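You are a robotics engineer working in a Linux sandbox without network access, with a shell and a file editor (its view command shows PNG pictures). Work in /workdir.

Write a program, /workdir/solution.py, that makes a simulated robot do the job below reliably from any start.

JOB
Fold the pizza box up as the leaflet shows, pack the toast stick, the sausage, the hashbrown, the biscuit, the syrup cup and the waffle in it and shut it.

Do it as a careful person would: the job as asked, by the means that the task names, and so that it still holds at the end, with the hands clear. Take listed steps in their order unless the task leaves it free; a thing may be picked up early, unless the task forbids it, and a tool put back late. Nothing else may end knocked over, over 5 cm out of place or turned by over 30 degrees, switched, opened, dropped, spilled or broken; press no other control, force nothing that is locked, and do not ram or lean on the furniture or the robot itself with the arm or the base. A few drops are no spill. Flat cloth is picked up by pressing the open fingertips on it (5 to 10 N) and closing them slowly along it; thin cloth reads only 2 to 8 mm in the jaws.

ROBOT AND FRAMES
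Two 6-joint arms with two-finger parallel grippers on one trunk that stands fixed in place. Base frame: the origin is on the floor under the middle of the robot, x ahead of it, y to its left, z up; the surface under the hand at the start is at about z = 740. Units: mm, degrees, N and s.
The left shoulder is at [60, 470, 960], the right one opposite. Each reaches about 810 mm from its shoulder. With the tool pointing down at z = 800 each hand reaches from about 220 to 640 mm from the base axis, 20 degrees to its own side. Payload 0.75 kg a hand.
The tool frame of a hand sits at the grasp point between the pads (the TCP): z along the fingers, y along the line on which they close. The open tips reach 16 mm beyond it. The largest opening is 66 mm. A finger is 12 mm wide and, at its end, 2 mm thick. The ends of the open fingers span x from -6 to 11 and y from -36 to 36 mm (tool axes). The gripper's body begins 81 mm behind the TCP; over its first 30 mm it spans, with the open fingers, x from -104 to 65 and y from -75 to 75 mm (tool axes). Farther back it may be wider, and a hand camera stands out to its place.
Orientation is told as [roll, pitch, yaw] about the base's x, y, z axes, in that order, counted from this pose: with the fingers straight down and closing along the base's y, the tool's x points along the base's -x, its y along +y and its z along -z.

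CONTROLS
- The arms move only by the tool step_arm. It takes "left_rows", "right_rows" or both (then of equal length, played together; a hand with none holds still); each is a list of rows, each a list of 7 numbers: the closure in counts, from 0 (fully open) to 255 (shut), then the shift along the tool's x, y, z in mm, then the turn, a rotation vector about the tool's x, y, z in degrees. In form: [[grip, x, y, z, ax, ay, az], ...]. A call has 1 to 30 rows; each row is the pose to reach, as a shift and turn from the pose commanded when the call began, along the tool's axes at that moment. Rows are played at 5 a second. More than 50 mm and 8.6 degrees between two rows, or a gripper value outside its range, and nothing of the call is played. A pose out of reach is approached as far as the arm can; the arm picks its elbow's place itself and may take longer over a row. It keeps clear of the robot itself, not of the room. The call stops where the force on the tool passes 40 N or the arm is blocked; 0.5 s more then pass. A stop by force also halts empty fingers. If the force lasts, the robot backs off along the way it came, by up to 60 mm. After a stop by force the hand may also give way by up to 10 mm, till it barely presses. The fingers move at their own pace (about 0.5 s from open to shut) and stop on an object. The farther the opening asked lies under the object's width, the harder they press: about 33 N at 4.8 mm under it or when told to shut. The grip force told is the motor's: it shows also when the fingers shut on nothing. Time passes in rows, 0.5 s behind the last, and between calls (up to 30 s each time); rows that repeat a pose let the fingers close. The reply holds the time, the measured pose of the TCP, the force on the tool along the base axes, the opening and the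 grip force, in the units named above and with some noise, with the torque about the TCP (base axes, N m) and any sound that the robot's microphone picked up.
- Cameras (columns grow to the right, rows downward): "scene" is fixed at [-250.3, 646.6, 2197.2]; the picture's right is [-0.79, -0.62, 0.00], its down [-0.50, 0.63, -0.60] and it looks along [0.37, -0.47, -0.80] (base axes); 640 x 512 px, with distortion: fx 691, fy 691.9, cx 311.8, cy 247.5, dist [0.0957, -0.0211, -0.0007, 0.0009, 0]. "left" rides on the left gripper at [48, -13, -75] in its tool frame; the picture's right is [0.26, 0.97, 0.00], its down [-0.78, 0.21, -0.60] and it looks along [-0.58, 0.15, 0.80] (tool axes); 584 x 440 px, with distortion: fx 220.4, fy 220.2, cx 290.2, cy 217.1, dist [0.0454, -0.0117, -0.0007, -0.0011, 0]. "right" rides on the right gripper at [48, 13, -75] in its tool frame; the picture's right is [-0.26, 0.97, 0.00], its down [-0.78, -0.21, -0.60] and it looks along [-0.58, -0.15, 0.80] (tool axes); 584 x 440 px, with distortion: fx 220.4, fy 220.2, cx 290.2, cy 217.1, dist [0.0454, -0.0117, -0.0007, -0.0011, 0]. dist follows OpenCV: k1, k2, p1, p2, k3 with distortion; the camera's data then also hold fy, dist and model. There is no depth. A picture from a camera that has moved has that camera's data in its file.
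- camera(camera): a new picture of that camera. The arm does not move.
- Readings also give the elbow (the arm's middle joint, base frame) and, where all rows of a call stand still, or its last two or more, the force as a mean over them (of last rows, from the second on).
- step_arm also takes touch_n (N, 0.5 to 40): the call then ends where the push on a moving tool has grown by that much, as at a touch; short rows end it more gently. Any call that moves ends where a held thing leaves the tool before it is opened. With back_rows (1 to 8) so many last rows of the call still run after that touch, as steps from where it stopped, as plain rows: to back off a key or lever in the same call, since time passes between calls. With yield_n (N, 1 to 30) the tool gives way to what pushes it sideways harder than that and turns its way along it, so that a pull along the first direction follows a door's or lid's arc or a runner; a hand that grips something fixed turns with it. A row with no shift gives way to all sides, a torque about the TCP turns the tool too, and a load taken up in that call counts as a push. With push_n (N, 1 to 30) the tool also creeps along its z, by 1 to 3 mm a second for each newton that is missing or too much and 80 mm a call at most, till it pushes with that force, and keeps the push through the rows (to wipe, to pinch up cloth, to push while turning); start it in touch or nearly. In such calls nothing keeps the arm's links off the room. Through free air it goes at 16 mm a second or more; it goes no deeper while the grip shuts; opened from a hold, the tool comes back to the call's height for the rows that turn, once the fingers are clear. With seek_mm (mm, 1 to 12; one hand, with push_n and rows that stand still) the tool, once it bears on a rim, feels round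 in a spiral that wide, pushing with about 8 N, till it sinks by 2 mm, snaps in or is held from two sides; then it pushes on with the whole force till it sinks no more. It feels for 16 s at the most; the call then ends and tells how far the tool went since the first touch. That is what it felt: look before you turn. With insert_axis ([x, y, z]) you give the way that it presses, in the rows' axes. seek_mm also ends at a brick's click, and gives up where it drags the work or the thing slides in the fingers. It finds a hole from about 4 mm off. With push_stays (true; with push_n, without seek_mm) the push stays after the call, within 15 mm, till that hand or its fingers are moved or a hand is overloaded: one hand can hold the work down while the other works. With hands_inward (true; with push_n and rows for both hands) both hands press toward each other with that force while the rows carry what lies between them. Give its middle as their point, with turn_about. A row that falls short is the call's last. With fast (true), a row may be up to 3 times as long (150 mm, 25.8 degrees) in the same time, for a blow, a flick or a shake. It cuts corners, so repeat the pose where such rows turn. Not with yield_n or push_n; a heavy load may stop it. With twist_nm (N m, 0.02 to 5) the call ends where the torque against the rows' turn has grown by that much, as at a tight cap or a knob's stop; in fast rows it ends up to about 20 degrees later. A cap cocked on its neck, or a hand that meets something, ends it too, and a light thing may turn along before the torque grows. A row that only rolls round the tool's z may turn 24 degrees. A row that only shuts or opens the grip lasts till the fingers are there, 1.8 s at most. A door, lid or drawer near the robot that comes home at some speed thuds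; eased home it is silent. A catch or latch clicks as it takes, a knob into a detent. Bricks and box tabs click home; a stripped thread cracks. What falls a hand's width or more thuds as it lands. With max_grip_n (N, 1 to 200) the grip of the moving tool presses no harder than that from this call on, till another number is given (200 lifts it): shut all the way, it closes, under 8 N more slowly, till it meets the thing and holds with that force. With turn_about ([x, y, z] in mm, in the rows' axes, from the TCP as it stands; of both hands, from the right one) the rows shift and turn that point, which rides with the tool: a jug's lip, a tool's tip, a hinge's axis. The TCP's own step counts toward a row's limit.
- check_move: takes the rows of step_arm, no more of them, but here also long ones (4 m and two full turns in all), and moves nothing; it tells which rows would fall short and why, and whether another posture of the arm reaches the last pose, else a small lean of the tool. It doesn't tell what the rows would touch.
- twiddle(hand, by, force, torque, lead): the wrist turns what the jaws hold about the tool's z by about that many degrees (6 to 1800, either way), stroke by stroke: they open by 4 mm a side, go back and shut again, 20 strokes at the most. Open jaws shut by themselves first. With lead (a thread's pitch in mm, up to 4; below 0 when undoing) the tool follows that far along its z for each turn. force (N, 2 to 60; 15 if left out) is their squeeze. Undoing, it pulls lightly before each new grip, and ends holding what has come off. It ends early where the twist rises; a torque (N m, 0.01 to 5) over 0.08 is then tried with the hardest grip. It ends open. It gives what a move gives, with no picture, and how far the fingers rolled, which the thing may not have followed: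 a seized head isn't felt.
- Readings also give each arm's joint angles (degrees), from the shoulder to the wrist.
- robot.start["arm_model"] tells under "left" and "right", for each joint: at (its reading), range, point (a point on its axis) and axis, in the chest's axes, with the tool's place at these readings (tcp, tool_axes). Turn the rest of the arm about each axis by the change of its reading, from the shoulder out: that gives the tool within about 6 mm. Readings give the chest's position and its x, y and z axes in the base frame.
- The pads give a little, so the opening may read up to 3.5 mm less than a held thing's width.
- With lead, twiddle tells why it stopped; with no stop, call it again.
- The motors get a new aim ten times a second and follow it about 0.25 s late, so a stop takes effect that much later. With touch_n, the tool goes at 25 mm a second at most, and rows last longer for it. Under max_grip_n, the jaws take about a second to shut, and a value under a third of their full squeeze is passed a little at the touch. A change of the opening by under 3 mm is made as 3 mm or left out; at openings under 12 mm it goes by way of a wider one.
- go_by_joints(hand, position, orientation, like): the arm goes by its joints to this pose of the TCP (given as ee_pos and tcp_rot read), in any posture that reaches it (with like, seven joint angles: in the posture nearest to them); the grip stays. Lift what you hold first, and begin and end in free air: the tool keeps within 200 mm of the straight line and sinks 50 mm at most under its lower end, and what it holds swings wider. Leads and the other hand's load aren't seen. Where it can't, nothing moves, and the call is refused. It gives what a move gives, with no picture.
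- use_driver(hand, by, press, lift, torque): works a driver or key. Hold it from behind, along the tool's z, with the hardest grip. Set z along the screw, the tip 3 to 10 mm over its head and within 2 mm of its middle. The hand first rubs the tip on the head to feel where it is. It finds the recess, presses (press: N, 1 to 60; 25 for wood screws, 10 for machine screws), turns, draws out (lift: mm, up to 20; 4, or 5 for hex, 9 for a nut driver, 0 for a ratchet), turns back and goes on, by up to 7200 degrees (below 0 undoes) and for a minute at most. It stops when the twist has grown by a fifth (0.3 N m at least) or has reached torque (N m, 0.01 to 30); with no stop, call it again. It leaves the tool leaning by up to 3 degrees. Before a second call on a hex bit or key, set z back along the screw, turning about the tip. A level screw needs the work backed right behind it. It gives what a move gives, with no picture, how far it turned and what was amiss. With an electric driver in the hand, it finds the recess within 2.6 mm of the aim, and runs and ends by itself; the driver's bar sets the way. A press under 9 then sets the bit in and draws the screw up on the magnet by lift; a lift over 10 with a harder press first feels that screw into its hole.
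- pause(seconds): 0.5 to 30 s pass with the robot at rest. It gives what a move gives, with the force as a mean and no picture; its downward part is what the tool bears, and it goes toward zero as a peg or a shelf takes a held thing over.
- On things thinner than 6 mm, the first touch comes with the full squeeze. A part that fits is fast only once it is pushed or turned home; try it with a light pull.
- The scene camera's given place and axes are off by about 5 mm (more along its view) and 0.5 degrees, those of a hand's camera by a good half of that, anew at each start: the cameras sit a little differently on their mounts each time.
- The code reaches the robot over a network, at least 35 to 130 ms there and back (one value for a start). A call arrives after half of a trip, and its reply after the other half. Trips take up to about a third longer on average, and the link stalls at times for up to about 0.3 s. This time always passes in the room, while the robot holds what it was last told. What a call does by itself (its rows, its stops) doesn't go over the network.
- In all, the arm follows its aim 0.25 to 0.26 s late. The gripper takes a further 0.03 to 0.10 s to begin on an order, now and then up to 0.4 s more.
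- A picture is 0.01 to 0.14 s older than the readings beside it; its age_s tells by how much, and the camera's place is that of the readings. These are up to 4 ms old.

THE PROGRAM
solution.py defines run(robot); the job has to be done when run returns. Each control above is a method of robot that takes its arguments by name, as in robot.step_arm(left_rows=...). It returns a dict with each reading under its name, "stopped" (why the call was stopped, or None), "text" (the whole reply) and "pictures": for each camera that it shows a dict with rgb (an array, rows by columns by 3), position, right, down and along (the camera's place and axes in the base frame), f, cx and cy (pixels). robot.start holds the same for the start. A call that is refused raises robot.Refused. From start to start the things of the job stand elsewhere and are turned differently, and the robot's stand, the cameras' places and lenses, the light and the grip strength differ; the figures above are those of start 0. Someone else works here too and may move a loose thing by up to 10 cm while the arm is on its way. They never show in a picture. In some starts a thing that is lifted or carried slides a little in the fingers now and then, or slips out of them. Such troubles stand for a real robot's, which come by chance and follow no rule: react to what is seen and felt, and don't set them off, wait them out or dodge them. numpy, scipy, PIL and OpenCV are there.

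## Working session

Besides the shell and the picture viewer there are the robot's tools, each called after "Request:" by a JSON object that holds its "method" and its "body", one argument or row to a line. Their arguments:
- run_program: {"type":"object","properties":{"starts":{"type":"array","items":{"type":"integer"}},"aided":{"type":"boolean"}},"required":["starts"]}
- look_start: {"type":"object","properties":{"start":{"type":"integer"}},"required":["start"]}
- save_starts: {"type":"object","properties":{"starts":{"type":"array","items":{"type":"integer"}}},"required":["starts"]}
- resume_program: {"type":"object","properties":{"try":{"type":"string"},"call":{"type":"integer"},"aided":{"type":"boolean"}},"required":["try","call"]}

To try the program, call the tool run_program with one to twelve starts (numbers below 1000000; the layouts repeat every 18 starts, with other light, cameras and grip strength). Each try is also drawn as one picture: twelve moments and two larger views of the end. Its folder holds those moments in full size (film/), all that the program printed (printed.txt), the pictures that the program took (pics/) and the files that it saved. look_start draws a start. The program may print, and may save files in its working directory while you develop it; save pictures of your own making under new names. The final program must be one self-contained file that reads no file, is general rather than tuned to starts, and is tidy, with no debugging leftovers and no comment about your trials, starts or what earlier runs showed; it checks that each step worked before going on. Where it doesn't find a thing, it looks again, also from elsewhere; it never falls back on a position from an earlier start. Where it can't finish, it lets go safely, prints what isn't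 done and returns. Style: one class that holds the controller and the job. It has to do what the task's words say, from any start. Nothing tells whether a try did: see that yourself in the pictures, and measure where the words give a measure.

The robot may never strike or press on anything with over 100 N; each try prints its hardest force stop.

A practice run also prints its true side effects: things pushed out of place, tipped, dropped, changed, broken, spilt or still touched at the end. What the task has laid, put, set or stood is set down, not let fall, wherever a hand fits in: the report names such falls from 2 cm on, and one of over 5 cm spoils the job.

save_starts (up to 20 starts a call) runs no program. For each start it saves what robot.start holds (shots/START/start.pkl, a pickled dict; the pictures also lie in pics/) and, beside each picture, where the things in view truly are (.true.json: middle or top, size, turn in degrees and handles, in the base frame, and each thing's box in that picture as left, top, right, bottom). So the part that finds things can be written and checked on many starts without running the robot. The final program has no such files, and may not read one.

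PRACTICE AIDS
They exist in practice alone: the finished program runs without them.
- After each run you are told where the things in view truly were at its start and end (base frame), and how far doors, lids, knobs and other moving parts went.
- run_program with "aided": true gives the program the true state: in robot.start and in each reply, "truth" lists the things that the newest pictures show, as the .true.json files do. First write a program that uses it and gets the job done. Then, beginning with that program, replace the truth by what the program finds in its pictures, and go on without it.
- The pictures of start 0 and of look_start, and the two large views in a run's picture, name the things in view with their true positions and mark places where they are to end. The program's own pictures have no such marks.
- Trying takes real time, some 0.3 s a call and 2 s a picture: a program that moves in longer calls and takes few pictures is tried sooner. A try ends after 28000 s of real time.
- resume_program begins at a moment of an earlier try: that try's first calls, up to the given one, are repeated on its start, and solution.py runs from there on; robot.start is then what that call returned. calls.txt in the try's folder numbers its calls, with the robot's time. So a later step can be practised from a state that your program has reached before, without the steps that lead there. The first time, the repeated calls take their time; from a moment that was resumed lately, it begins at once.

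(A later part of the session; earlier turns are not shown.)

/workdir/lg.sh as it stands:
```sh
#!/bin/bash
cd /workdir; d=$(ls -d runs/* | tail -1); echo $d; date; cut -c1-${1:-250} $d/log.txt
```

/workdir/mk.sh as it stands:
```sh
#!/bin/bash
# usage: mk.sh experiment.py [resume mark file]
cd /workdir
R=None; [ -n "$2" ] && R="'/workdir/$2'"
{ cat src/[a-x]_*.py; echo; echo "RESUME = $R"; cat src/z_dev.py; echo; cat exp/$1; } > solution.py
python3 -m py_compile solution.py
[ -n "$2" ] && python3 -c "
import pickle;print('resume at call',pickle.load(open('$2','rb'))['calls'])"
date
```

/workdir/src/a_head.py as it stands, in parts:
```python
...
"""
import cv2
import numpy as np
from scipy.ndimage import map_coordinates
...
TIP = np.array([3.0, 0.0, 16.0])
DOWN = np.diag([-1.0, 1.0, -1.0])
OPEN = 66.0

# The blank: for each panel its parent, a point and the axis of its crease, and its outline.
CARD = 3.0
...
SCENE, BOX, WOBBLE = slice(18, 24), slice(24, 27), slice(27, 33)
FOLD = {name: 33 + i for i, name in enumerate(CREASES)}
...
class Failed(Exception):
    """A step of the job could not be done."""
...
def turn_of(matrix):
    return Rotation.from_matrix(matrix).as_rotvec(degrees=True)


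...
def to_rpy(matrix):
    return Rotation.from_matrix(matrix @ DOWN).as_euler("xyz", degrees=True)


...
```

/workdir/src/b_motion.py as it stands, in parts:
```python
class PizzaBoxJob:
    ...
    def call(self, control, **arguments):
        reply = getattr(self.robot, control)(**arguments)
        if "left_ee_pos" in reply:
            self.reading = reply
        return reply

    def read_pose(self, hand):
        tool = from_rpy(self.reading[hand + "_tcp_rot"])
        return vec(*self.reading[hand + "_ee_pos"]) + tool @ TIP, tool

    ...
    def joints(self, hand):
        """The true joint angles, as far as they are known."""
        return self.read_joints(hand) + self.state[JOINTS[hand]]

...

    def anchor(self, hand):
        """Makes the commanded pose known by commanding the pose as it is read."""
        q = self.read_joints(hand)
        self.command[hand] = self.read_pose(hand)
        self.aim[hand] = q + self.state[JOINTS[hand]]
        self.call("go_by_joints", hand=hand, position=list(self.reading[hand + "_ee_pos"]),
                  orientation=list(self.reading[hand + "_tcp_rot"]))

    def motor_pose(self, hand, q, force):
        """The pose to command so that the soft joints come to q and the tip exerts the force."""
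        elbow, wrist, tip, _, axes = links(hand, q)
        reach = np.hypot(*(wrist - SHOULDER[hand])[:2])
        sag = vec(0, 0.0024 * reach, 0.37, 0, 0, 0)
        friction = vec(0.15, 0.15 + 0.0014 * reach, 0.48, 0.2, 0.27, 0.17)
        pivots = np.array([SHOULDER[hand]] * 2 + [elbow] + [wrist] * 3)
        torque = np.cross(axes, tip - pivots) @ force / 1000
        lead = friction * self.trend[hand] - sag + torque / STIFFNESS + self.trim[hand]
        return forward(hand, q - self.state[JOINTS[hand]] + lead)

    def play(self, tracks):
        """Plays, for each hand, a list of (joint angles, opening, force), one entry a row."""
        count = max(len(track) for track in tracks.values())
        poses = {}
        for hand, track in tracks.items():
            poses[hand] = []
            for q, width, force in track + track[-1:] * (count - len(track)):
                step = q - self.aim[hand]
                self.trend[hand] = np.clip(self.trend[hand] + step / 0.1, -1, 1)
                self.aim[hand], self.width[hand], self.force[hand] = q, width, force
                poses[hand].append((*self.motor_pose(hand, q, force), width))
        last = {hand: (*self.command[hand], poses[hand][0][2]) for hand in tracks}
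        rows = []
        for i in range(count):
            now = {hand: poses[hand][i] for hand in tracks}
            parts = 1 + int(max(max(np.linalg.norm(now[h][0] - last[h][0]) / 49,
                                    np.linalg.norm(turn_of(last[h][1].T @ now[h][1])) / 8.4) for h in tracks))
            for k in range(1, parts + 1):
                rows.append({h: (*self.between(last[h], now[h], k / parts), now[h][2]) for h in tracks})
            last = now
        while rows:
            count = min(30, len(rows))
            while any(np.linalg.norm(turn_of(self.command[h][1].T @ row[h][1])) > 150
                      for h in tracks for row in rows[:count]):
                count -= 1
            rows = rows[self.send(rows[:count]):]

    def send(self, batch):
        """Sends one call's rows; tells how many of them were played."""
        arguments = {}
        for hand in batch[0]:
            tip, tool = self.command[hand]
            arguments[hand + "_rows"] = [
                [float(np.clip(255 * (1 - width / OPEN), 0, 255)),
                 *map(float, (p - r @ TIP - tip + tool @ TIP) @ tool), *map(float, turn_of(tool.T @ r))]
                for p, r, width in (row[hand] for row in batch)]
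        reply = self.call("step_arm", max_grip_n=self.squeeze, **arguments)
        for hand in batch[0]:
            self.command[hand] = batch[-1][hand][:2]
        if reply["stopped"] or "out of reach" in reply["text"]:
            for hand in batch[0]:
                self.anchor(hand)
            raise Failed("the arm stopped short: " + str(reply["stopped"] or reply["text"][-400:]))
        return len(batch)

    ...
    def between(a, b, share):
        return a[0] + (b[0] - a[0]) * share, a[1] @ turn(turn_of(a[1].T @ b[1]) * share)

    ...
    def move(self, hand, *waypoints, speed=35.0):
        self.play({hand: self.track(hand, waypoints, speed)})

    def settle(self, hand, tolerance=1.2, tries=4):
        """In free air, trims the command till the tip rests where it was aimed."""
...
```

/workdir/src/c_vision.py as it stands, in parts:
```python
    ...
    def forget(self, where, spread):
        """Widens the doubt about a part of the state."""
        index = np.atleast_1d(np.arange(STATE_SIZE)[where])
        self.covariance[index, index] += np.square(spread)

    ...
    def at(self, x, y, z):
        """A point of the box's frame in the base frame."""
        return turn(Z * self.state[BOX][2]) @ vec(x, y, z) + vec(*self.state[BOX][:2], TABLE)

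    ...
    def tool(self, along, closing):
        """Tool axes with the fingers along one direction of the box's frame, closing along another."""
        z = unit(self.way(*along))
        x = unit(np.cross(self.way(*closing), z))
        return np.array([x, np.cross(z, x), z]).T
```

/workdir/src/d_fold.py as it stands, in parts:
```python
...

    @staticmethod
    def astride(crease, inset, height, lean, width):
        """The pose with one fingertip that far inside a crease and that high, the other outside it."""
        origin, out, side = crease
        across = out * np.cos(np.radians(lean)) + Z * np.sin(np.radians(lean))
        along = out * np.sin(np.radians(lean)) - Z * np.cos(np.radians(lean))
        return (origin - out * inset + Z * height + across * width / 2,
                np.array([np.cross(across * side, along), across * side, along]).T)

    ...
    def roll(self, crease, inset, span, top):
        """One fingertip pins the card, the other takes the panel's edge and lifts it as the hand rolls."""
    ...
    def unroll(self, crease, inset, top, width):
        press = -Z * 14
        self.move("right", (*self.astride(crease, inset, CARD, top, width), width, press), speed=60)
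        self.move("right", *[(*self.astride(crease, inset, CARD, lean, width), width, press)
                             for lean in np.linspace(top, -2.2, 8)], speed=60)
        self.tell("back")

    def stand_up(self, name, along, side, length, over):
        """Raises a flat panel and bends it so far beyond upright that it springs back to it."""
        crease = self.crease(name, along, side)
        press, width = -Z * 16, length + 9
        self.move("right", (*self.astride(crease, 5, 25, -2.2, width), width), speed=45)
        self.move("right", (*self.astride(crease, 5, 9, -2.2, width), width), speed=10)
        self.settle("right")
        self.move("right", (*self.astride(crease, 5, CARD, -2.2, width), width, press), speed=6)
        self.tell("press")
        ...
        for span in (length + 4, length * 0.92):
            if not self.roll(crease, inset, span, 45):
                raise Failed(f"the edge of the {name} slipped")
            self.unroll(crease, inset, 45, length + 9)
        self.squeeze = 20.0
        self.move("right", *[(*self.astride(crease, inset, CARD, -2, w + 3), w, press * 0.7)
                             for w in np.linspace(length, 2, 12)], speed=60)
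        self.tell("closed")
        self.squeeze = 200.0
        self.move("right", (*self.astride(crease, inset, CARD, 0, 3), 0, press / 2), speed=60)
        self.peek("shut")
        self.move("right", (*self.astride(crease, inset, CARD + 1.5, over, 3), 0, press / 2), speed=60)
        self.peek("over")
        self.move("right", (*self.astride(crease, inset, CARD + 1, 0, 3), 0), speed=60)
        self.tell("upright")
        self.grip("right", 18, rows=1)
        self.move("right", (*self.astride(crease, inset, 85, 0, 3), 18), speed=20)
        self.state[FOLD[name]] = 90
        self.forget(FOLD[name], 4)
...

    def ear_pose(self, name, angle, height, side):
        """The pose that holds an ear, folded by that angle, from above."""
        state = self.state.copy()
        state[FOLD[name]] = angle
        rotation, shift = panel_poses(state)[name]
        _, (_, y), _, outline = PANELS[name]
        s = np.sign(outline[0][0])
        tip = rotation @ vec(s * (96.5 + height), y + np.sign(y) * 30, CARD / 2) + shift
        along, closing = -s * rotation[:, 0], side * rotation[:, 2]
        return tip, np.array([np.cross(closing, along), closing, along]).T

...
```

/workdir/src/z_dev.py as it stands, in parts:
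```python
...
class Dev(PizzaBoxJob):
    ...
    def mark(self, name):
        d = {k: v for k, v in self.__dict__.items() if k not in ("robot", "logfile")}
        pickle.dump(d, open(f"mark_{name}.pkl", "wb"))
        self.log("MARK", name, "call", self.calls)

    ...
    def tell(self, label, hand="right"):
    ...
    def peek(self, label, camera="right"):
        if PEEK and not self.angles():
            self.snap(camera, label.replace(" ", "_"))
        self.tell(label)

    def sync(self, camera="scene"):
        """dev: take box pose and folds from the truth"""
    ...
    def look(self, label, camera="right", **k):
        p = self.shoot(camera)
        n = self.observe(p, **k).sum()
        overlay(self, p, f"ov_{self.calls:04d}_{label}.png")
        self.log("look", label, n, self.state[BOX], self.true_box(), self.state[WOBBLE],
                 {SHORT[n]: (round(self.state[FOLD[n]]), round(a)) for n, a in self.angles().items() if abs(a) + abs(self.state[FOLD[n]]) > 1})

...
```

```bash
cd /workdir && python3 - <<'E'
s=open('src/b_motion.py').read()
old=s[s.index("        for hand in batch[0]:\n            self.command[hand] = batch[-1][hand][:2]"):s.index("    @staticmethod\n    def between")]
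new='''        stop = reply["stopped"] or ""
        for hand in batch[0]:
            self.command[hand] = self.read_pose(hand) if stop else batch[-1][hand][:2]
        if "left the tool" in stop and not self.carrying:
            return max(1, int(re.search(r"row (\\d+)", stop).group(1)) - 1)
        if stop or "out of reach" in reply["text"]:
            for hand in batch[0]:
                self.anchor(hand)
            raise Failed("the arm stopped short: " + (stop or "out of reach"))
        return len(batch)

'''
s=s.replace(old,new)
s=s.replace("        self.squeeze = 200.0\n","        self.squeeze = 200.0\n        self.carrying = False\n")
# re-split rows after every call so that a stop never leaves too long a step
old=s[s.index("        last = {hand: (*self.command[hand]"):s.index("    def send(self")]
new='''        rows = [{hand: poses[hand][i] for hand in tracks} for i in range(count)]
        while rows:
            batch, last = [], self.command
            while rows and len(batch) < 30:
                now = rows[0]
                parts = 1 + int(max(max(np.linalg.norm(now[h][0] - last[h][0]) / 47,
                                        np.linalg.norm(turn_of(last[h][1].T @ now[h][1])) / 8.4) for h in tracks))
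                last = {h: (*self.between(last[h], now[h], 1 / parts), now[h][2]) for h in tracks}
                if any(np.linalg.norm(turn_of(self.command[h][1].T @ last[h][1])) > 150 for h in tracks):
                    break
                batch.append(last)
                rows = rows[parts == 1:]
            rows = batch[self.send(batch):] + rows

'''
s=s.replace(old,new)
open('src/b_motion.py','w').write(s)
s=open('src/a_head.py').read()
s=s.replace("import cv2\n","import re\n\nimport cv2\n",1)
open('src/a_head.py','w').write(s)

s=open('src/d_fold.py').read()
old=s[s.index("    def stand_up("):s.index("    def ear_pose")]
new='''    def pinned(self, crease, inset, steps, press):
        """With the inner fingertip pressed on the card, goes through these leans and openings."""
        self.move("right", *[(*self.astride(crease, inset, CARD, lean, width), width, -Z * press)
                             for lean, width in steps], speed=4)

    @staticmethod
    def reaching(inset, radius, angle):
        """The lean and opening that put the outer fingertip on a panel at that radius and angle."""
        a = np.radians(angle)
        out = inset + radius * np.cos(a) + CARD / 2 * np.sin(a)
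        up = radius * np.sin(a) - CARD / 2 * (1 + np.cos(a))
        return np.degrees(np.arctan2(up, out)), np.hypot(out, up)

    def pin(self, crease, inset, width):
        self.move("right", (*self.astride(crease, inset, 9, -2.2, width), width), speed=15)
        self.settle("right")
        self.move("right", (*self.astride(crease, inset, CARD, -2.2, width), width, -Z * 16), speed=6)
        self.tell("pin")
        return self.inset(crease)

    def raise_panel(self, crease, length):
        """Raises a flat panel till it stands by itself; returns the crease where it then lies."""
        self.move("right", (*self.astride(crease, 5, 25, -2.2, length + 9), length + 9), speed=45)
        inset = self.pin(crease, 5, length + 9)
        for span in (length + 4, length * 0.92):
            if not self.roll(crease, inset, span, 45):
                raise Failed("the panel's edge slipped")
            self.unroll(crease, inset, 45, length + 9)
        self.squeeze = 20.0
        self.pinned(crease, inset, [(-2, 8), (40, 4)], 12)
        self.peek("leant")
        self.pinned(crease, inset, [(15, 6), (0, 25), (-1, 45)], 12)
        self.peek("raised")
        return crease[0] + crease[1] * (1.5 - self.inset(crease)), *crease[1:]

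    def flatten(self, crease, length, angle):
        """Bends a raised panel over to that angle, so that it springs back to about upright."""
        inset, radius = 0.75 * length, 0.48 * length
        self.move("right", (*self.astride(crease, 2, 9, -1, 45), 45), speed=6)
        self.move("right", (*self.astride(crease, inset, 9, -1, OPEN), OPEN), speed=6)
        self.move("right", (*self.astride(crease, inset, CARD, 0, OPEN), OPEN, -Z * 16), speed=6)
        self.tell("pin 2")
        self.squeeze = 200.0
        self.pinned(crease, inset, [(10, inset + 16)] + [self.reaching(inset, radius, a) for a in (85, 110, 130, 150)], 20)
        self.peek("swept")
        lean, width = self.reaching(length + 6, radius, 150)
        self.move("right", (*self.astride(crease, length + 6, CARD + 3, lean - 5, width), width, -Z * 12), speed=3)
        self.tell("hop")
        self.pinned(crease, length + 6, [self.reaching(length + 6, radius, a) for a in (155, angle, angle)], 24)
        self.peek("flat")
        self.pinned(crease, length + 6, [self.reaching(length + 6, radius, a) for a in (150, 125)] + [(3, OPEN)], 18)
        self.peek("back up")
        self.move("right", (*self.astride(crease, length + 6, 10, 2, OPEN), OPEN), speed=6)
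        self.move("right", (*self.astride(crease, 35, 14, 0, OPEN), OPEN), (*self.astride(crease, 35, 85, 0, OPEN), OPEN), speed=20)

    def stand_up(self, name, along, side, length, angle):
        crease = self.raise_panel(self.crease(name, along, side), length)
        self.flatten(crease, length, angle)
        self.state[FOLD[name]] = 0.56 * (angle - 13.4)
        self.forget(FOLD[name], 4)
        self.forget(BOX, [6, 6, 2])

'''
s=s.replace(old,new)
open('src/d_fold.py','w').write(s)
E
cat > exp/e4.py <<'E'
def experiment(j):
    h = "right"
    j.stand_up("near", 0, 1, 53.2, 172)
    j.look("near")
    j.mark("near")
    j.move(h, (j.at(-30, -20, 120), j.tool((0, 0, -1), -X)), speed=45)
    j.look("mid")
    j.stand_up("far", -30, -1, 53.2, 172)
    j.look("far")
    j.move(h, (j.at(0, 0, 120), j.tool((0, 0, -1), -X)), speed=45)
    j.look("mid")
    j.mark("sides")
E
./mk.sh e4.py runs/007_start5/mark_above.pkl
```

```text
resume at call 21
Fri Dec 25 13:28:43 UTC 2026
```

Request:
{"method": "resume_program", "body": {
  "try": "007_start5",
  "call": 21,
  "aided": true
}}

```text
start 5: the program ran to its end; ended at 66 s after 23 calls; force stops 1, the hardest at 40 N; side effects: go box is still touched; go box right side is still touched; picture: runs/015_start5/film.png
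truly, at the start (base frame, mm): pizza box middle [422.0, -227.0, 741.0], turned -172.0 degrees; toast stick middle [284.0, 95.0, 762.0], turned -84.0 degrees; pizza box inside top [422.0, -229.0, 743.0], turned -172.0 degrees; sausage middle [343.0, 110.0, 762.0], turned -89.0 degrees; hashbrown middle [420.0, 151.0, 760.0], turned 2.0 degrees; biscuit middle [427.0, 61.0, 764.0], turned -86.0 degrees; syrup cup middle [514.0, 158.0, 763.0], turned -86.0 degrees; waffle middle [513.0, 68.0, 760.0], turned -83.0 degrees; pizza box left side middle [544.0, -211.0, 741.0], turned to 0.0 degrees (shut 90.0, open 0.0); pizza box back wall middle [438.0, -354.0, 741.0], turned to -0.0 degrees (shut 90.0, open 0.0); pizza box right side middle [299.0, -243.0, 741.0], turned to 0.0 degrees (shut 90.0, open 0.0); pizza box front wall middle [405.0, -100.0, 741.0], turned to -0.0 degrees (shut 90.0, open 0.0); pizza box left back ear middle [560.0, -337.0, 741.0], turned to 0.0 degrees (shut 90.0, open 0.0); pizza box wall top middle [401.0, -70.0, 741.0], turned to -0.0 degrees (shut 90.0, open 0.0); pizza box left front ear middle [527.0, -85.0, 741.0], turned to -0.0 degrees (shut 90.0, open 0.0); pizza box right back ear middle [316.0, -370.0, 741.0], turned to 0.0 degrees (shut 90.0, open 0.0)
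truly, at the end (base frame, mm): pizza box middle [448.0, -224.0, 741.0], turned -173.0 degrees; toast stick middle [284.0, 95.0, 762.0], turned -84.0 degrees; pizza box inside top [448.0, -226.0, 743.0], turned -173.0 degrees; sausage middle [343.0, 110.0, 762.0], turned -89.0 degrees; hashbrown middle [420.0, 151.0, 760.0], turned 2.0 degrees; biscuit middle [427.0, 61.0, 764.0], turned -86.0 degrees; syrup cup middle [514.0, 158.0, 763.0], turned -86.0 degrees; waffle middle [513.0, 68.0, 760.0], turned -83.0 degrees; pizza box right side middle [354.0, -235.0, 768.0], turned to 92.9 degrees (shut 90.0, open 0.0); pizza box right front ear middle [339.0, -108.0, 768.0], turned to -0.1 degrees (shut 90.0, open 0.0); pizza box front wall middle [433.0, -96.0, 742.0], turned to 0.1 degrees (shut 90.0, open 0.0); pizza box back wall middle [463.0, -351.0, 741.0], turned to 0.0 degrees (shut 90.0, open 0.0); pizza box wall top middle [430.0, -67.0, 742.0], turned to -0.0 degrees (shut 90.0, open 0.0); pizza box inner wall middle [426.0, -38.0, 742.0], turned to -0.0 degrees (shut 90.0, open 0.0); pizza box left side middle [571.0, -210.0, 742.0], turned to 0.2 degrees (shut 90.0, open 0.0); pizza box left front ear middle [556.0, -83.0, 742.0], turned to 0.1 degrees (shut 90.0, open 0.0)
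truly, parts that move: pizza box left side turns from 90 (shut) to 0 (open) degrees: 0 at the start, 0 to 0.2 on the way, 0.2 at the end; pizza box back wall turns from 90 (shut) to 0 (open) degrees: -0 at the start, -0 to 0.1 on the way, 0 at the end; pizza box right side turns from 90 (shut) to 0 (open) degrees: 0 at the start, 0 to 140.2 on the way, 92.9 at the end; pizza box front wall turns from 90 (shut) to 0 (open) degrees: -0 at the start, -0 to 0.3 on the way, 0.1 at the end; pizza box left back ear turns from 90 (shut) to 0 (open) degrees: 0 at the start, 0 to 0 on the way, 0 at the end; pizza box wall top turns from 90 (shut) to 0 (open) degrees: -0 at the start, -0 to -0 on the way, -0 at the end; pizza box left front ear turns from 90 (shut) to 0 (open) degrees: -0 at the start, -0 to 0.1 on the way, 0.1 at the end; pizza box right back ear turns from 90 (shut) to 0 (open) degrees: 0 at the start, -6.9 to 0 on the way, -0.1 at the end
^^^^^^^^^^^^
  File "solution.py", line 343, in move
    self.play({hand: self.track(hand, waypoints, speed)})
    ~~~~~~~~~^^^^^^^^^^^^^^^^^^^^^^^^^^^^^^^^^^^^^^^^^^^^
  File "solution.py", line 297, in play
    rows = batch[self.send(batch):] + rows
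                 ~~~~~~~~~^^^^^^^
  File "solution.py", line 317, in send
    raise Failed("the arm stopped short: " + (stop or "out of reach"))
<run_path>.Failed: the arm stopped short: stopped in row 3 (right hand): the force on the tool passed its limit at 40 N (the readings are from after the stop); the commanded pose is now the measured one
```

```bash
cd /workdir && ./lg.sh
```

```text
runs/015_start5
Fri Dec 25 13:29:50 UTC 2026
[26 32s] pin tip [-121.8    0.1    2. ] err [0.8 0.1 0.2] w 61.9 gf 0.0 F [-2.1 -1.9 12.3] box (422, -227, 741, 8, 0) 
[27 32s] pinch tip [-120.4    0.1    1.9] err [-0.9  0.1  0. ] w 57.5 gf 7.3 F [-4.8 -1.8 14.4] box (421, -227, 741, 8, 0) 
[28 36s] rolled tip [-110.2   -0.4   23.1] err [-0.6 -0.4  1.3] w 53.6 gf 5.8 F [-7.6 -3.3 21.6] box (421, -227, 741, 8, 0) near=52
[30 39s] back tip [-122.3    0.5    2.1] err [-0.3  0.5  0.3] w 62.1 gf 0.0 F [1.  2.3 6.8] box (422, -227, 741, 8, 0) near=21
[31 40s] pinch tip [-117.7    0.1    2. ] err [-2.4  0.1 -0.1] w 51.3 gf 6.3 F [-7.8 -1.3 20. ] box (421, -227, 741, 8, 0) near=21
[32 43s] rolled tip [-107.9   -0.2   20.6] err [-0.4 -0.2  1.1] w 46.2 gf 6.2 F [-7.4 -4.9 16.9] box (421, -227, 741, 8, 0) near=73
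[34 47s] back tip [-121.     1.3    1.8] err [ 1.   1.3 -0. ] w 62.2 gf 0.1 F [1.3 2.5 5.4] box (423, -226, 741, 7, 0) near=33
[35 51s] leant tip [-92.9   1.4   4.8] err [-0.5  1.4  0.5] w 5.8 gf 7.0 F [-8.7 -3.5 17. ] box (425, -225, 741, 8, 0) near=119
[36 53s] raised tip [-111.7   -0.7    2.4] err [ 1.7 -0.7 -0.2] w 46.1 gf 1.2 F [4.7 1.7 4.7] box (426, -227, 741, 8, 0) near=62
[39 57s] pin 2 tip [-84.   -1.1   3. ] err [-0.7 -1.1 -0. ] w 65.1 gf 0.2 F [-5.2 -3.4 18.8] box (426, -227, 741, 8, 0) near=62
[40 60s] swept tip [-61.9  -0.8  11.4] err [-2.4 -0.8  2.1] w 25.2 gf 7.6 F [-3.2 -1.9 16.8] box (425, -227, 741, 8, 0) near=140 NBE=-7 NFE=-7
[41 62s] hop tip [-54.6   0.5   8.4] err [-4.2  0.5 -2.2] w 40.6 gf 1.2 F [0.7 1.8 3.9] box (442, -224, 741, 7, 0) near=102
[42 64s] flat tip [-53.7   0.7   4.9] err [-5.7  0.7  0.1] w 35.9 gf 7.0 F [-3.9  0.7 13.1] box (446, -224, 741, 7, 0) near=97
[43 65s] NOTE ['stops so far: 1, the hardest at 40 N', 'stopped in row 3 (right hand): the force on the tool passed its limit at 40 N (the readings are from after the stop); the commanded pose is now the measured one']
[44 66s] NOTE ['stops so far: 1, the hardest at 40 N']
[44 66s] Traceback (most recent call last):
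  File "solution.py", line 802, in run
    experiment(job)
    ~~~~~~~~~~^^^^^
  File "solution.py", line 810, in experiment
    j.stand_up("near", 0, 1, 53.2, 172)
    ~~~~~~~~~~^^^^^^^^^^^^^^^^^^^^^^^^^
  File "solution.py", line 652, in stand_up
    self.flatten(crease, length, angle)
    ~~~~~~~~~~~~^^^^^^^^^^^^^^^^^^^^^^^
  File "solution.py", line 645, in flatten
    self.pinned(crease, length + 6, [self.reaching(length + 6, radius, a) for a in (150, 125)] + [(3, OPEN)], 18)
    ~~~~~~~~~~~^^^^^^^^^^^^^^^^^^^^^^^^^^^^^^^^^^^^^^^^^^^^^^^^^^^^^^^^^^^^^^^^^^^^^^^^^^^^^^^^^^^^^^^^^^^^^^^^^^
  File "solution.py", line 597, in pinned
    self.move("right", *[(*self.astride(crease, inset, CARD, lean, width), width, -Z * press)
    ~~~~~~~~~^^^^^^^^^^^^^^^^^^^^^^^^^^^^^^^^^^^^^^^^^^^^^^^^^^^^^^^^^^^^^^^^^^^^^^^^^^^^^^^^
                         for lean, width in steps], speed=4)
                         ^^^^^^^^^^^^^^^^^^^^^^^^^^^^^^^^^^^
  File "solution.py", line 343, in move
    self.play({hand: self.track(hand, waypoints, speed)})
    ~~~~~~~~~^^^^^^^^^^^^^^^^^^^^^^^^^^^^^^^^^^^^^^^^^^^^
  File "solution.py", line 297, in play
    rows = batch[self.send(batch):] + rows
                 ~~~~~~~~~^^^^^^^
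  File "solution.py", line 317, in send
    raise Failed("the arm stopped short: " + (stop or "out of reach"))
<run_path>.Failed: the arm stopped short: stopped in row 3 (right hand): the force on the tool passed its limit at 40 N (the readings are from after the stop); the commanded pose is now the measured one

[44 66s] MARK end call 44
```

```bash
cd /workdir && python3 - <<'E'
s=open('src/d_fold.py').read()
s=s.replace('''        return (origin - out * inset + Z * height + across * width / 2,''','''        return (origin - out * inset + Z * (height + TIP_THICKNESS * max(across[2], 0)) + across * width / 2,''')
old=s[s.index("    def pinned("):s.index("    def pin(")]
new='''    def pinned(self, crease, inset, steps, press, tighter=0.0):
        """With the inner fingertip pressed on the card, goes through these leans and openings."""
        self.move("right", *[(*self.astride(crease, inset, CARD, lean, width), width - tighter, -Z * press)
                             for lean, width in steps], speed=4)

    @staticmethod
    def reaching(inset, radius, angle):
        """The lean and opening that put the outer fingertip on a panel at that radius and angle."""
        a = np.radians(angle)
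        out = inset + TIP_THICKNESS + radius * np.cos(a) + CARD / 2 * np.sin(a)
        up = radius * np.sin(a) - CARD / 2 * (1 + np.cos(a))
        return np.degrees(np.arctan2(up, out)), np.hypot(out, up) - TIP_THICKNESS

'''
s=s.replace(old,new)
old=s[s.index("        self.squeeze = 20.0\n"):s.index("    def stand_up(")]
new='''        self.squeeze = 20.0
        self.pinned(crease, inset, [(-2, 9)], 12)
        self.squeeze = 200.0
        self.pinned(crease, inset, [(5, 3), (45, 3)], 10, tighter=3)
        self.peek("leant")
        self.pinned(crease, inset, [(25, 9), (0, 25), (-1, 40)], 12)
        self.peek("raised")
        return crease[0] + crease[1] * (1.5 - self.inset(crease)), *crease[1:]

    def flatten(self, crease, length, angle):
        """Bends a raised panel over to that angle, so that it springs back to about upright."""
        inset, radius = 48.0, 0.64 * length
        self.move("right", (*self.astride(crease, 2, 9, -1, 40), 40), speed=6)
        self.move("right", (*self.astride(crease, inset, 9, -1, OPEN), OPEN), speed=6)
        self.move("right", (*self.astride(crease, inset, CARD, 0, OPEN), OPEN, -Z * 16), speed=6)
        self.tell("pin 2")
        way = [self.reaching(inset, radius, a) for a in (80, 100, 120, 140, 155, angle)]
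        self.pinned(crease, inset, way + way[-1:], 22, tighter=2)
        self.peek("swept")
        self.pinned(crease, inset, way[-2:0:-1] + [(0, OPEN)], 18)
        self.peek("back up")
        self.move("right", (*self.astride(crease, inset, 10, 0, OPEN), OPEN), speed=6)
        self.move("right", (*self.astride(crease, 35, 14, 0, OPEN), OPEN), (*self.astride(crease, 35, 85, 0, OPEN), OPEN), speed=20)

'''
s=s.replace(old,new)
open('src/d_fold.py','w').write(s)
s=open('src/a_head.py').read()
s=s.replace("OPEN = 66.0\n","OPEN = 66.0\nTIP_THICKNESS = 2.3\n",1)
open('src/a_head.py','w').write(s)
E
sed -i 's/172)/168)/' exp/e4.py
./mk.sh e4.py runs/007_start5/mark_above.pkl
```

```text
resume at call 21
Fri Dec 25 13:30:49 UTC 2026
```

Request:
{"method": "resume_program", "body": {
  "try": "007_start5",
  "call": 21,
  "aided": true
}}

```text
start 5: the program ran to its end; ended at 81 s after 35 calls; force stops 0; side effects: none; picture: runs/016_start5/film.png
truly, at the start (base frame, mm): pizza box middle [422.0, -227.0, 741.0], turned -172.0 degrees; toast stick middle [284.0, 95.0, 762.0], turned -84.0 degrees; pizza box inside top [422.0, -229.0, 743.0], turned -172.0 degrees; sausage middle [343.0, 110.0, 762.0], turned -89.0 degrees; hashbrown middle [420.0, 151.0, 760.0], turned 2.0 degrees; biscuit middle [427.0, 61.0, 764.0], turned -86.0 degrees; syrup cup middle [514.0, 158.0, 763.0], turned -86.0 degrees; waffle middle [513.0, 68.0, 760.0], turned -83.0 degrees; pizza box left side middle [544.0, -211.0, 741.0], turned to 0.0 degrees (shut 90.0, open 0.0); pizza box back wall middle [438.0, -354.0, 741.0], turned to -0.0 degrees (shut 90.0, open 0.0); pizza box right side middle [299.0, -243.0, 741.0], turned to 0.0 degrees (shut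 90.0, open 0.0); pizza box front wall middle [405.0, -100.0, 741.0], turned to -0.0 degrees (shut 90.0, open 0.0); pizza box left back ear middle [560.0, -337.0, 741.0], turned to 0.0 degrees (shut 90.0, open 0.0); pizza box wall top middle [401.0, -70.0, 741.0], turned to -0.0 degrees (shut 90.0, open 0.0); pizza box left front ear middle [527.0, -85.0, 741.0], turned to -0.0 degrees (shut 90.0, open 0.0); pizza box right back ear middle [316.0, -370.0, 741.0], turned to 0.0 degrees (shut 90.0, open 0.0)
truly, at the end (base frame, mm): pizza box middle [444.0, -232.0, 741.0], turned -175.0 degrees; toast stick middle [284.0, 95.0, 762.0], turned -84.0 degrees; pizza box inside top [444.0, -233.0, 743.0], turned -175.0 degrees; sausage middle [343.0, 110.0, 762.0], turned -89.0 degrees; hashbrown middle [420.0, 151.0, 760.0], turned 2.0 degrees; biscuit middle [427.0, 61.0, 764.0], turned -86.0 degrees; syrup cup middle [514.0, 158.0, 763.0], turned -86.0 degrees; waffle middle [513.0, 68.0, 760.0], turned -83.0 degrees; pizza box left side middle [566.0, -220.0, 742.0], turned to 0.0 degrees (shut 90.0, open 0.0); pizza box left back ear middle [578.0, -347.0, 742.0], turned to 0.3 degrees (shut 90.0, open 0.0); pizza box back wall middle [455.0, -359.0, 742.0], turned to 0.0 degrees (shut 90.0, open 0.0); pizza box left front ear middle [554.0, -93.0, 742.0], turned to 0.2 degrees (shut 90.0, open 0.0); pizza box front wall middle [432.0, -104.0, 742.0], turned to 0.0 degrees (shut 90.0, open 0.0); pizza box right side middle [336.0, -241.0, 765.0], turned to 63.6 degrees (shut 90.0, open 0.0); pizza box wall top middle [429.0, -74.0, 742.0], turned to -0.0 degrees (shut 90.0, open 0.0); pizza box inner wall middle [426.0, -45.0, 742.0], turned to -0.0 degrees (shut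 90.0, open 0.0)
truly, parts that move: pizza box left side turns from 90 (shut) to 0 (open) degrees: 0 at the start, 0 to 1.5 on the way, 0 at the end; pizza box back wall turns from 90 (shut) to 0 (open) degrees: -0 at the start, -0 to 0.4 on the way, 0 at the end; pizza box right side turns from 90 (shut) to 0 (open) degrees: 0 at the start, 0 to 124.6 on the way, 63.6 at the end; pizza box front wall turns from 90 (shut) to 0 (open) degrees: -0 at the start, -0 to 0.3 on the way, 0 at the end; pizza box left back ear turns from 90 (shut) to 0 (open) degrees: 0 at the start, 0 to 0.3 on the way, 0.3 at the end; pizza box wall top turns from 90 (shut) to 0 (open) degrees: -0 at the start, -0 to -0 on the way, -0 at the end; pizza box left front ear turns from 90 (shut) to 0 (open) degrees: -0 at the start, -0 to 0.2 on the way, 0.2 at the end; pizza box right back ear turns from 90 (shut) to 0 (open) degrees: 0 at the start, 0 to 0 on the way, 0 at the end
Traceback (most recent call last):
  File "solution.py", line 800, in run
    experiment(job)
    ~~~~~~~~~~^^^^^
  File "solution.py", line 813, in experiment
    j.stand_up("far", -30, -1, 53.2, 168)
    ~~~~~~~~~~^^^^^^^^^^^^^^^^^^^^^^^^^^^
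  File "solution.py", line 649, in stand_up
    crease = self.raise_panel(self.crease(name, along, side), length)
  File "solution.py", line 622, in raise_panel
    raise Failed("the panel's edge slipped")
<run_path>.Failed: the panel's edge slipped
```

```bash
cd /workdir && ./lg.sh
```

```text
runs/016_start5
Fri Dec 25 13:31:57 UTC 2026
[26 32s] pin tip [-121.8    0.1    2. ] err [0.8 0.1 0.2] w 61.9 gf 0.0 F [-2.1 -1.9 12.3] box (422, -227, 741, 8, 0) 
[27 32s] pinch tip [-120.4    0.1    1.9] err [-0.9  0.1  0. ] w 57.5 gf 7.3 F [-4.8 -1.8 14.4] box (421, -227, 741, 8, 0) 
[28 36s] rolled tip [-110.8   -0.4   23. ] err [-1.2 -0.4 -0.3] w 52.9 gf 5.0 F [-7.7 -2.7 17.6] box (421, -227, 741, 8, 0) near=51
[30 39s] back tip [-123.5    0.8    2.1] err [-1.5  0.8  0.3] w 62.1 gf 0.0 F [-1.   1.7  8.7] box (424, -226, 741, 8, 0) near=21
[31 40s] pinch tip [-116.8    0.5    2. ] err [-1.4  0.5 -0.1] w 48.1 gf 6.8 F [-5.8  0.  18.2] box (424, -226, 741, 8, 0) near=21
[32 44s] rolled tip [-107.9    0.4   20.3] err [-1.6  0.4  0.3] w 44.7 gf 6.5 F [-7.4 -3.5 13.1] box (425, -226, 741, 8, 0) near=69
[34 47s] back tip [-120.1    1.6    1.7] err [ 1.9  1.6 -0.2] w 62.1 gf 1.1 F [3.4 3.3 4.5] box (428, -226, 741, 7, 0) near=32
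[35 50s] NOTE ['stopped in row 7 (right hand): the held thing left the tool; the commanded pose is now the measured one']
[36 50s] NOTE ['stopped in row 1 (right hand): the held thing left the tool; the commanded pose is now the measured one']
[37 52s] leant tip [-85.8   2.1   8.8] err [6.1 2.1 3.1] w 2.4 gf 25.2 F [-3.7 -0.6  6.7] box (430, -223, 744, 8, 2) far=2 near=125
[38 55s] raised tip [-110.1   -0.7    2.8] err [ 0.8 -0.7  0.1] w 40.5 gf 0.1 F [ 1.7  1.8 -1.3] box (427, -226, 741, 8, 0) far=1 near=63
[41 58s] pin 2 tip [-77.1  -0.4   3.1] err [-0.8 -0.4  0.1] w 65.5 gf 0.1 F [-3.2 -2.1  9.3] box (432, -226, 741, 7, 0) far=1 near=63
[42 62s] swept tip [-52.7   2.    6.4] err [-1.8  2.  -0.5] w 14.8 gf 2.0 F [0.9 2.  5.4] box (458, -224, 741, 5, 0) far=1 near=106
[43 66s] back up tip [-76.   -0.7   3.1] err [ 0.3 -0.7  0.1] w 64.3 gf 0.6 F [4.1 1.4 1.5] box (463, -225, 741, 5, 0) far=1 near=64
[46 68s] look near 15 [ 421.8 -228.7    7.3] [ 463. -225.    5.] [ 0. -0. -0. -0.  0. -0.] {'far': (0, 1), 'near': (87, 64)}
[46 68s] MARK near call 46
[48 70s] look mid 11 [ 421.9 -228.5    7.4] [ 463. -225.    5.] [ 0. -0. -0. -0.  0. -0.] {'far': (0, 1), 'near': (87, 64)}
[54 76s] pin tip [123.2 -30.3   3.1] err [ 0.6 -0.3  1.3] w 62.6 gf 0.2 F [-4.8 -1.2 15. ] box (464, -224, 742, 5, 0) near=64
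[55 78s] pinch tip [120.6 -31.5   2.9] err [ 0.1 -1.5  1. ] w 43.9 gf 0.5 F [3.  0.7 3.7] box (453, -228, 741, 5, 0) near=64
[56 81s] rolled tip [ 95.8 -32.7   4.2] err [-10.   -2.7 -14.3] w 0.0 gf 0.1 F [ 0.7 -0.2  2.2] box (444, -232, 741, 5, 0) near=64
[56 81s] Traceback (most recent call last):
  File "solution.py", line 800, in run
    experiment(job)
    ~~~~~~~~~~^^^^^
  File "solution.py", line 813, in experiment
    j.stand_up("far", -30, -1, 53.2, 168)
    ~~~~~~~~~~^^^^^^^^^^^^^^^^^^^^^^^^^^^
  File "solution.py", line 649, in stand_up
    crease = self.raise_panel(self.crease(name, along, side), length)
  File "solution.py", line 622, in raise_panel
    raise Failed("the panel's edge slipped")
<run_path>.Failed: the panel's edge slipped

[56 81s] MARK end call 56
```

```bash
cd /workdir && python3 - <<'E'
s=open('src/b_motion.py').read()
old=s[s.index('        stop = reply["stopped"] or ""'):s.index("    @staticmethod\n    def between")]
new='''        stop = reply["stopped"] or ""
        if "left the tool" in stop and not self.carrying:
            played = int(re.search(r"row (\\d+)", stop).group(1))
            for hand, (tip, tool, _) in batch[played - 1].items():
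                self.order(hand, tip, tool)
            return played
        if stop or "out of reach" in reply["text"]:
            for hand in batch[0]:
                self.anchor(hand)
            raise Failed("the arm stopped short: " + (stop or "out of reach"))
        for hand in batch[0]:
            self.command[hand] = batch[-1][hand][:2]
        return len(batch)

'''
s=s.replace(old,new)
old=s[s.index('    def anchor(self'):s.index("    def motor_pose")]
new='''    def order(self, hand, tip, tool):
        """Commands a pose outright; rows count from the commanded pose, which a stop leaves unknown."""
        self.command[hand] = tip, tool
        self.call("go_by_joints", hand=hand, position=list(map(float, tip - tool @ TIP)),
                  orientation=list(map(float, to_rpy(tool))))

    def anchor(self, hand):
        self.aim[hand], self.force[hand] = self.joints(hand), np.zeros(3)
        self.order(hand, *self.read_pose(hand))

'''
s=s.replace(old,new)
open('src/b_motion.py','w').write(s)
E
cat > exp/e4.py <<'E'
def experiment(j):
    h = "right"
    j.stand_up("near", 0, 1, 53.2, 168)
    j.sync()
    j.mark("near")
    j.move(h, (j.at(-30, -20, 120), j.tool((0, 0, -1), -X)), speed=45)
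    j.look("mid")
    j.stand_up("far", -30, -1, 53.2, 168)
    j.sync()
    j.move(h, (j.at(0, 0, 120), j.tool((0, 0, -1), -X)), speed=45)
    j.look("mid")
    j.mark("sides")
E
./mk.sh e4.py runs/007_start5/mark_above.pkl
```

```text
resume at call 21
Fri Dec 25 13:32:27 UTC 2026
```

Request:
{"method": "resume_program", "body": {
  "try": "007_start5",
  "call": 21,
  "aided": true
}}

```text
start 5: the program ran to its end; ended at 82 s after 36 calls; force stops 0; side effects: none; picture: runs/017_start5/film.png
truly, at the start (base frame, mm): pizza box middle [422.0, -227.0, 741.0], turned -172.0 degrees; toast stick middle [284.0, 95.0, 762.0], turned -84.0 degrees; pizza box inside top [422.0, -229.0, 743.0], turned -172.0 degrees; sausage middle [343.0, 110.0, 762.0], turned -89.0 degrees; hashbrown middle [420.0, 151.0, 760.0], turned 2.0 degrees; biscuit middle [427.0, 61.0, 764.0], turned -86.0 degrees; syrup cup middle [514.0, 158.0, 763.0], turned -86.0 degrees; waffle middle [513.0, 68.0, 760.0], turned -83.0 degrees; pizza box left side middle [544.0, -211.0, 741.0], turned to 0.0 degrees (shut 90.0, open 0.0); pizza box back wall middle [438.0, -354.0, 741.0], turned to -0.0 degrees (shut 90.0, open 0.0); pizza box right side middle [299.0, -243.0, 741.0], turned to 0.0 degrees (shut 90.0, open 0.0); pizza box front wall middle [405.0, -100.0, 741.0], turned to -0.0 degrees (shut 90.0, open 0.0); pizza box left back ear middle [560.0, -337.0, 741.0], turned to 0.0 degrees (shut 90.0, open 0.0); pizza box wall top middle [401.0, -70.0, 741.0], turned to -0.0 degrees (shut 90.0, open 0.0); pizza box left front ear middle [527.0, -85.0, 741.0], turned to -0.0 degrees (shut 90.0, open 0.0); pizza box right back ear middle [316.0, -370.0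, 741.0], turned to 0.0 degrees (shut 90.0, open 0.0)
truly, at the end (base frame, mm): pizza box middle [429.0, -229.0, 741.0], turned -174.0 degrees; toast stick middle [284.0, 95.0, 762.0], turned -84.0 degrees; pizza box inside top [429.0, -230.0, 743.0], turned -174.0 degrees; sausage middle [343.0, 110.0, 762.0], turned -89.0 degrees; hashbrown middle [420.0, 151.0, 760.0], turned 2.0 degrees; biscuit middle [427.0, 61.0, 764.0], turned -86.0 degrees; syrup cup middle [514.0, 158.0, 763.0], turned -86.0 degrees; waffle middle [513.0, 68.0, 760.0], turned -83.0 degrees; pizza box left side middle [551.0, -215.0, 742.0], turned to 1.8 degrees (shut 90.0, open 0.0); pizza box left back ear middle [565.0, -342.0, 742.0], turned to 0.2 degrees (shut 90.0, open 0.0); pizza box back wall middle [443.0, -356.0, 741.0], turned to -0.0 degrees (shut 90.0, open 0.0); pizza box left front ear middle [537.0, -88.0, 743.0], turned to 0.5 degrees (shut 90.0, open 0.0); pizza box front wall middle [415.0, -101.0, 742.0], turned to 0.1 degrees (shut 90.0, open 0.0); pizza box right side middle [327.0, -240.0, 767.0], turned to 77.1 degrees (shut 90.0, open 0.0); pizza box wall top middle [411.0, -71.0, 742.0], turned to -0.1 degrees (shut 90.0, open 0.0); pizza box inner wall middle [408.0, -42.0, 742.0], turned to -0.1 degrees (shut 90.0, open 0.0)
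truly, parts that move: pizza box left side turns from 90 (shut) to 0 (open) degrees: 0 at the start, 0 to 1.8 on the way, 1.8 at the end; pizza box back wall turns from 90 (shut) to 0 (open) degrees: -0 at the start, -0 to 0.5 on the way, -0 at the end; pizza box right side turns from 90 (shut) to 0 (open) degrees: 0 at the start, 0 to 143.4 on the way, 77.1 at the end; pizza box front wall turns from 90 (shut) to 0 (open) degrees: -0 at the start, -0 to 0.6 on the way, 0.1 at the end; pizza box left back ear turns from 90 (shut) to 0 (open) degrees: 0 at the start, 0 to 0.2 on the way, 0.2 at the end; pizza box wall top turns from 90 (shut) to 0 (open) degrees: -0 at the start, -0.1 to -0 on the way, -0.1 at the end; pizza box left front ear turns from 90 (shut) to 0 (open) degrees: -0 at the start, -0 to 0.5 on the way, 0.5 at the end; pizza box right back ear turns from 90 (shut) to 0 (open) degrees: 0 at the start, -13.9 to 0 on the way, -0.2 at the end
Traceback (most recent call last):
  File "solution.py", line 805, in run
    experiment(job)
    ~~~~~~~~~~^^^^^
  File "solution.py", line 818, in experiment
    j.stand_up("far", -30, -1, 53.2, 168)
    ~~~~~~~~~~^^^^^^^^^^^^^^^^^^^^^^^^^^^
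  File "solution.py", line 654, in stand_up
    crease = self.raise_panel(self.crease(name, along, side), length)
  File "solution.py", line 627, in raise_panel
    raise Failed("the panel's edge slipped")
<run_path>.Failed: the panel's edge slipped
```

```bash
cd /workdir && ./lg.sh
```

```text
runs/017_start5
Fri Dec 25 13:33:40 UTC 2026
[26 32s] pin tip [-121.8    0.1    2. ] err [0.8 0.1 0.2] w 61.9 gf 0.0 F [-2.1 -1.9 12.3] box (422, -227, 741, 8, 0) 
[27 32s] pinch tip [-120.4    0.1    1.9] err [-0.9  0.1  0. ] w 57.5 gf 7.3 F [-4.8 -1.8 14.4] box (421, -227, 741, 8, 0) 
[28 36s] rolled tip [-110.8   -0.4   23. ] err [-1.2 -0.4 -0.3] w 52.9 gf 5.0 F [-7.7 -2.7 17.6] box (421, -227, 741, 8, 0) near=51
[30 39s] back tip [-123.6    0.8    2.1] err [-1.6  0.8  0.2] w 62.1 gf 0.0 F [-0.9  1.7  8.5] box (424, -226, 741, 8, 0) near=21
[31 40s] pinch tip [-119.    -0.1    2. ] err [-3.7 -0.1 -0. ] w 51.2 gf 0.1 F [-10.8  -2.9  22.5] box (423, -226, 741, 8, 0) near=21
[32 43s] rolled tip [-108.5    0.1   20.2] err [-1.   0.1 -1. ] w 44.9 gf 6.0 F [-7.6 -4.8 14.2] box (424, -226, 741, 8, 0) near=68
[34 46s] back tip [-120.7    1.8    1.9] err [1.3 1.8 0.1] w 62.1 gf 0.6 F [2.5 3.1 5.1] box (427, -225, 741, 7, 0) near=31
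[35 48s] NOTE ['stopped in row 7 (right hand): the held thing left the tool; the commanded pose is now the measured one']
[37 52s] leant tip [-88.1   2.3   5. ] err [ 3.8  2.3 -0.7] w 2.7 gf 25.2 F [-6.4 -1.2 10.1] box (428, -223, 742, 7, 0) near=126
[38 54s] raised tip [-109.1   -0.     2.6] err [ 1.8 -0.  -0. ] w 40.0 gf 0.7 F [3.  2.3 3.2] box (428, -225, 741, 8, 0) near=63
[41 58s] pin 2 tip [-77.1  -1.4   3.1] err [-1.5 -1.4  0.1] w 64.9 gf 0.1 F [-7.5 -3.1 18.7] box (429, -226, 741, 8, 0) near=63
[42 62s] swept tip [-52.6   0.4  15.1] err [-2.4  0.4  8.2] w 17.7 gf 7.7 F [-5.3 -1.9 22. ] box (434, -225, 741, 6, 0) near=143 NBE=-14 NFE=-14
[43 65s] back up tip [-74.3  -0.5   3. ] err [ 1.3 -0.5 -0. ] w 66.0 gf 0.0 F [4.8 2.1 5.8] box (433, -227, 741, 7, 0) near=77
[46 68s] sync [ 431.  -231.     6.4] {'near': 77}
[46 68s] MARK near call 46
[48 69s] look mid 138 [ 430.7 -231.2    6.6] [ 431. -228.    7.] [ 0.   0.   0.1 -0.1 -0.  -0. ] {'near': (77, 77)}
[55 76s] pin tip [119.5 -29.7   0.5] err [-3.   0.3 -1.3] w 62.1 gf 0.1 F [-2.4 -2.  17.6] box (430, -228, 741, 7, 0) near=77
[56 77s] pinch tip [117.2 -30.5   1.2] err [ 0.1 -0.5 -0.7] w 60.2 gf 6.6 F [8.1 1.9 5.5] box (428, -228, 741, 7, 0) far=1 near=77
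[57 82s] rolled tip [ 97.5 -30.   11.9] err [-10.8  -0.  -12.4] w 15.3 gf 0.0 F [-0.2  1.2  1.6] box (429, -229, 741, 6, 0) far=2 near=77
[57 82s] Traceback (most recent call last):
  File "solution.py", line 805, in run
    experiment(job)
    ~~~~~~~~~~^^^^^
  File "solution.py", line 818, in experiment
    j.stand_up("far", -30, -1, 53.2, 168)
    ~~~~~~~~~~^^^^^^^^^^^^^^^^^^^^^^^^^^^
  File "solution.py", line 654, in stand_up
    crease = self.raise_panel(self.crease(name, along, side), length)
  File "solution.py", line 627, in raise_panel
    raise Failed("the panel's edge slipped")
<run_path>.Failed: the panel's edge slipped

[57 82s] MARK end call 57
```

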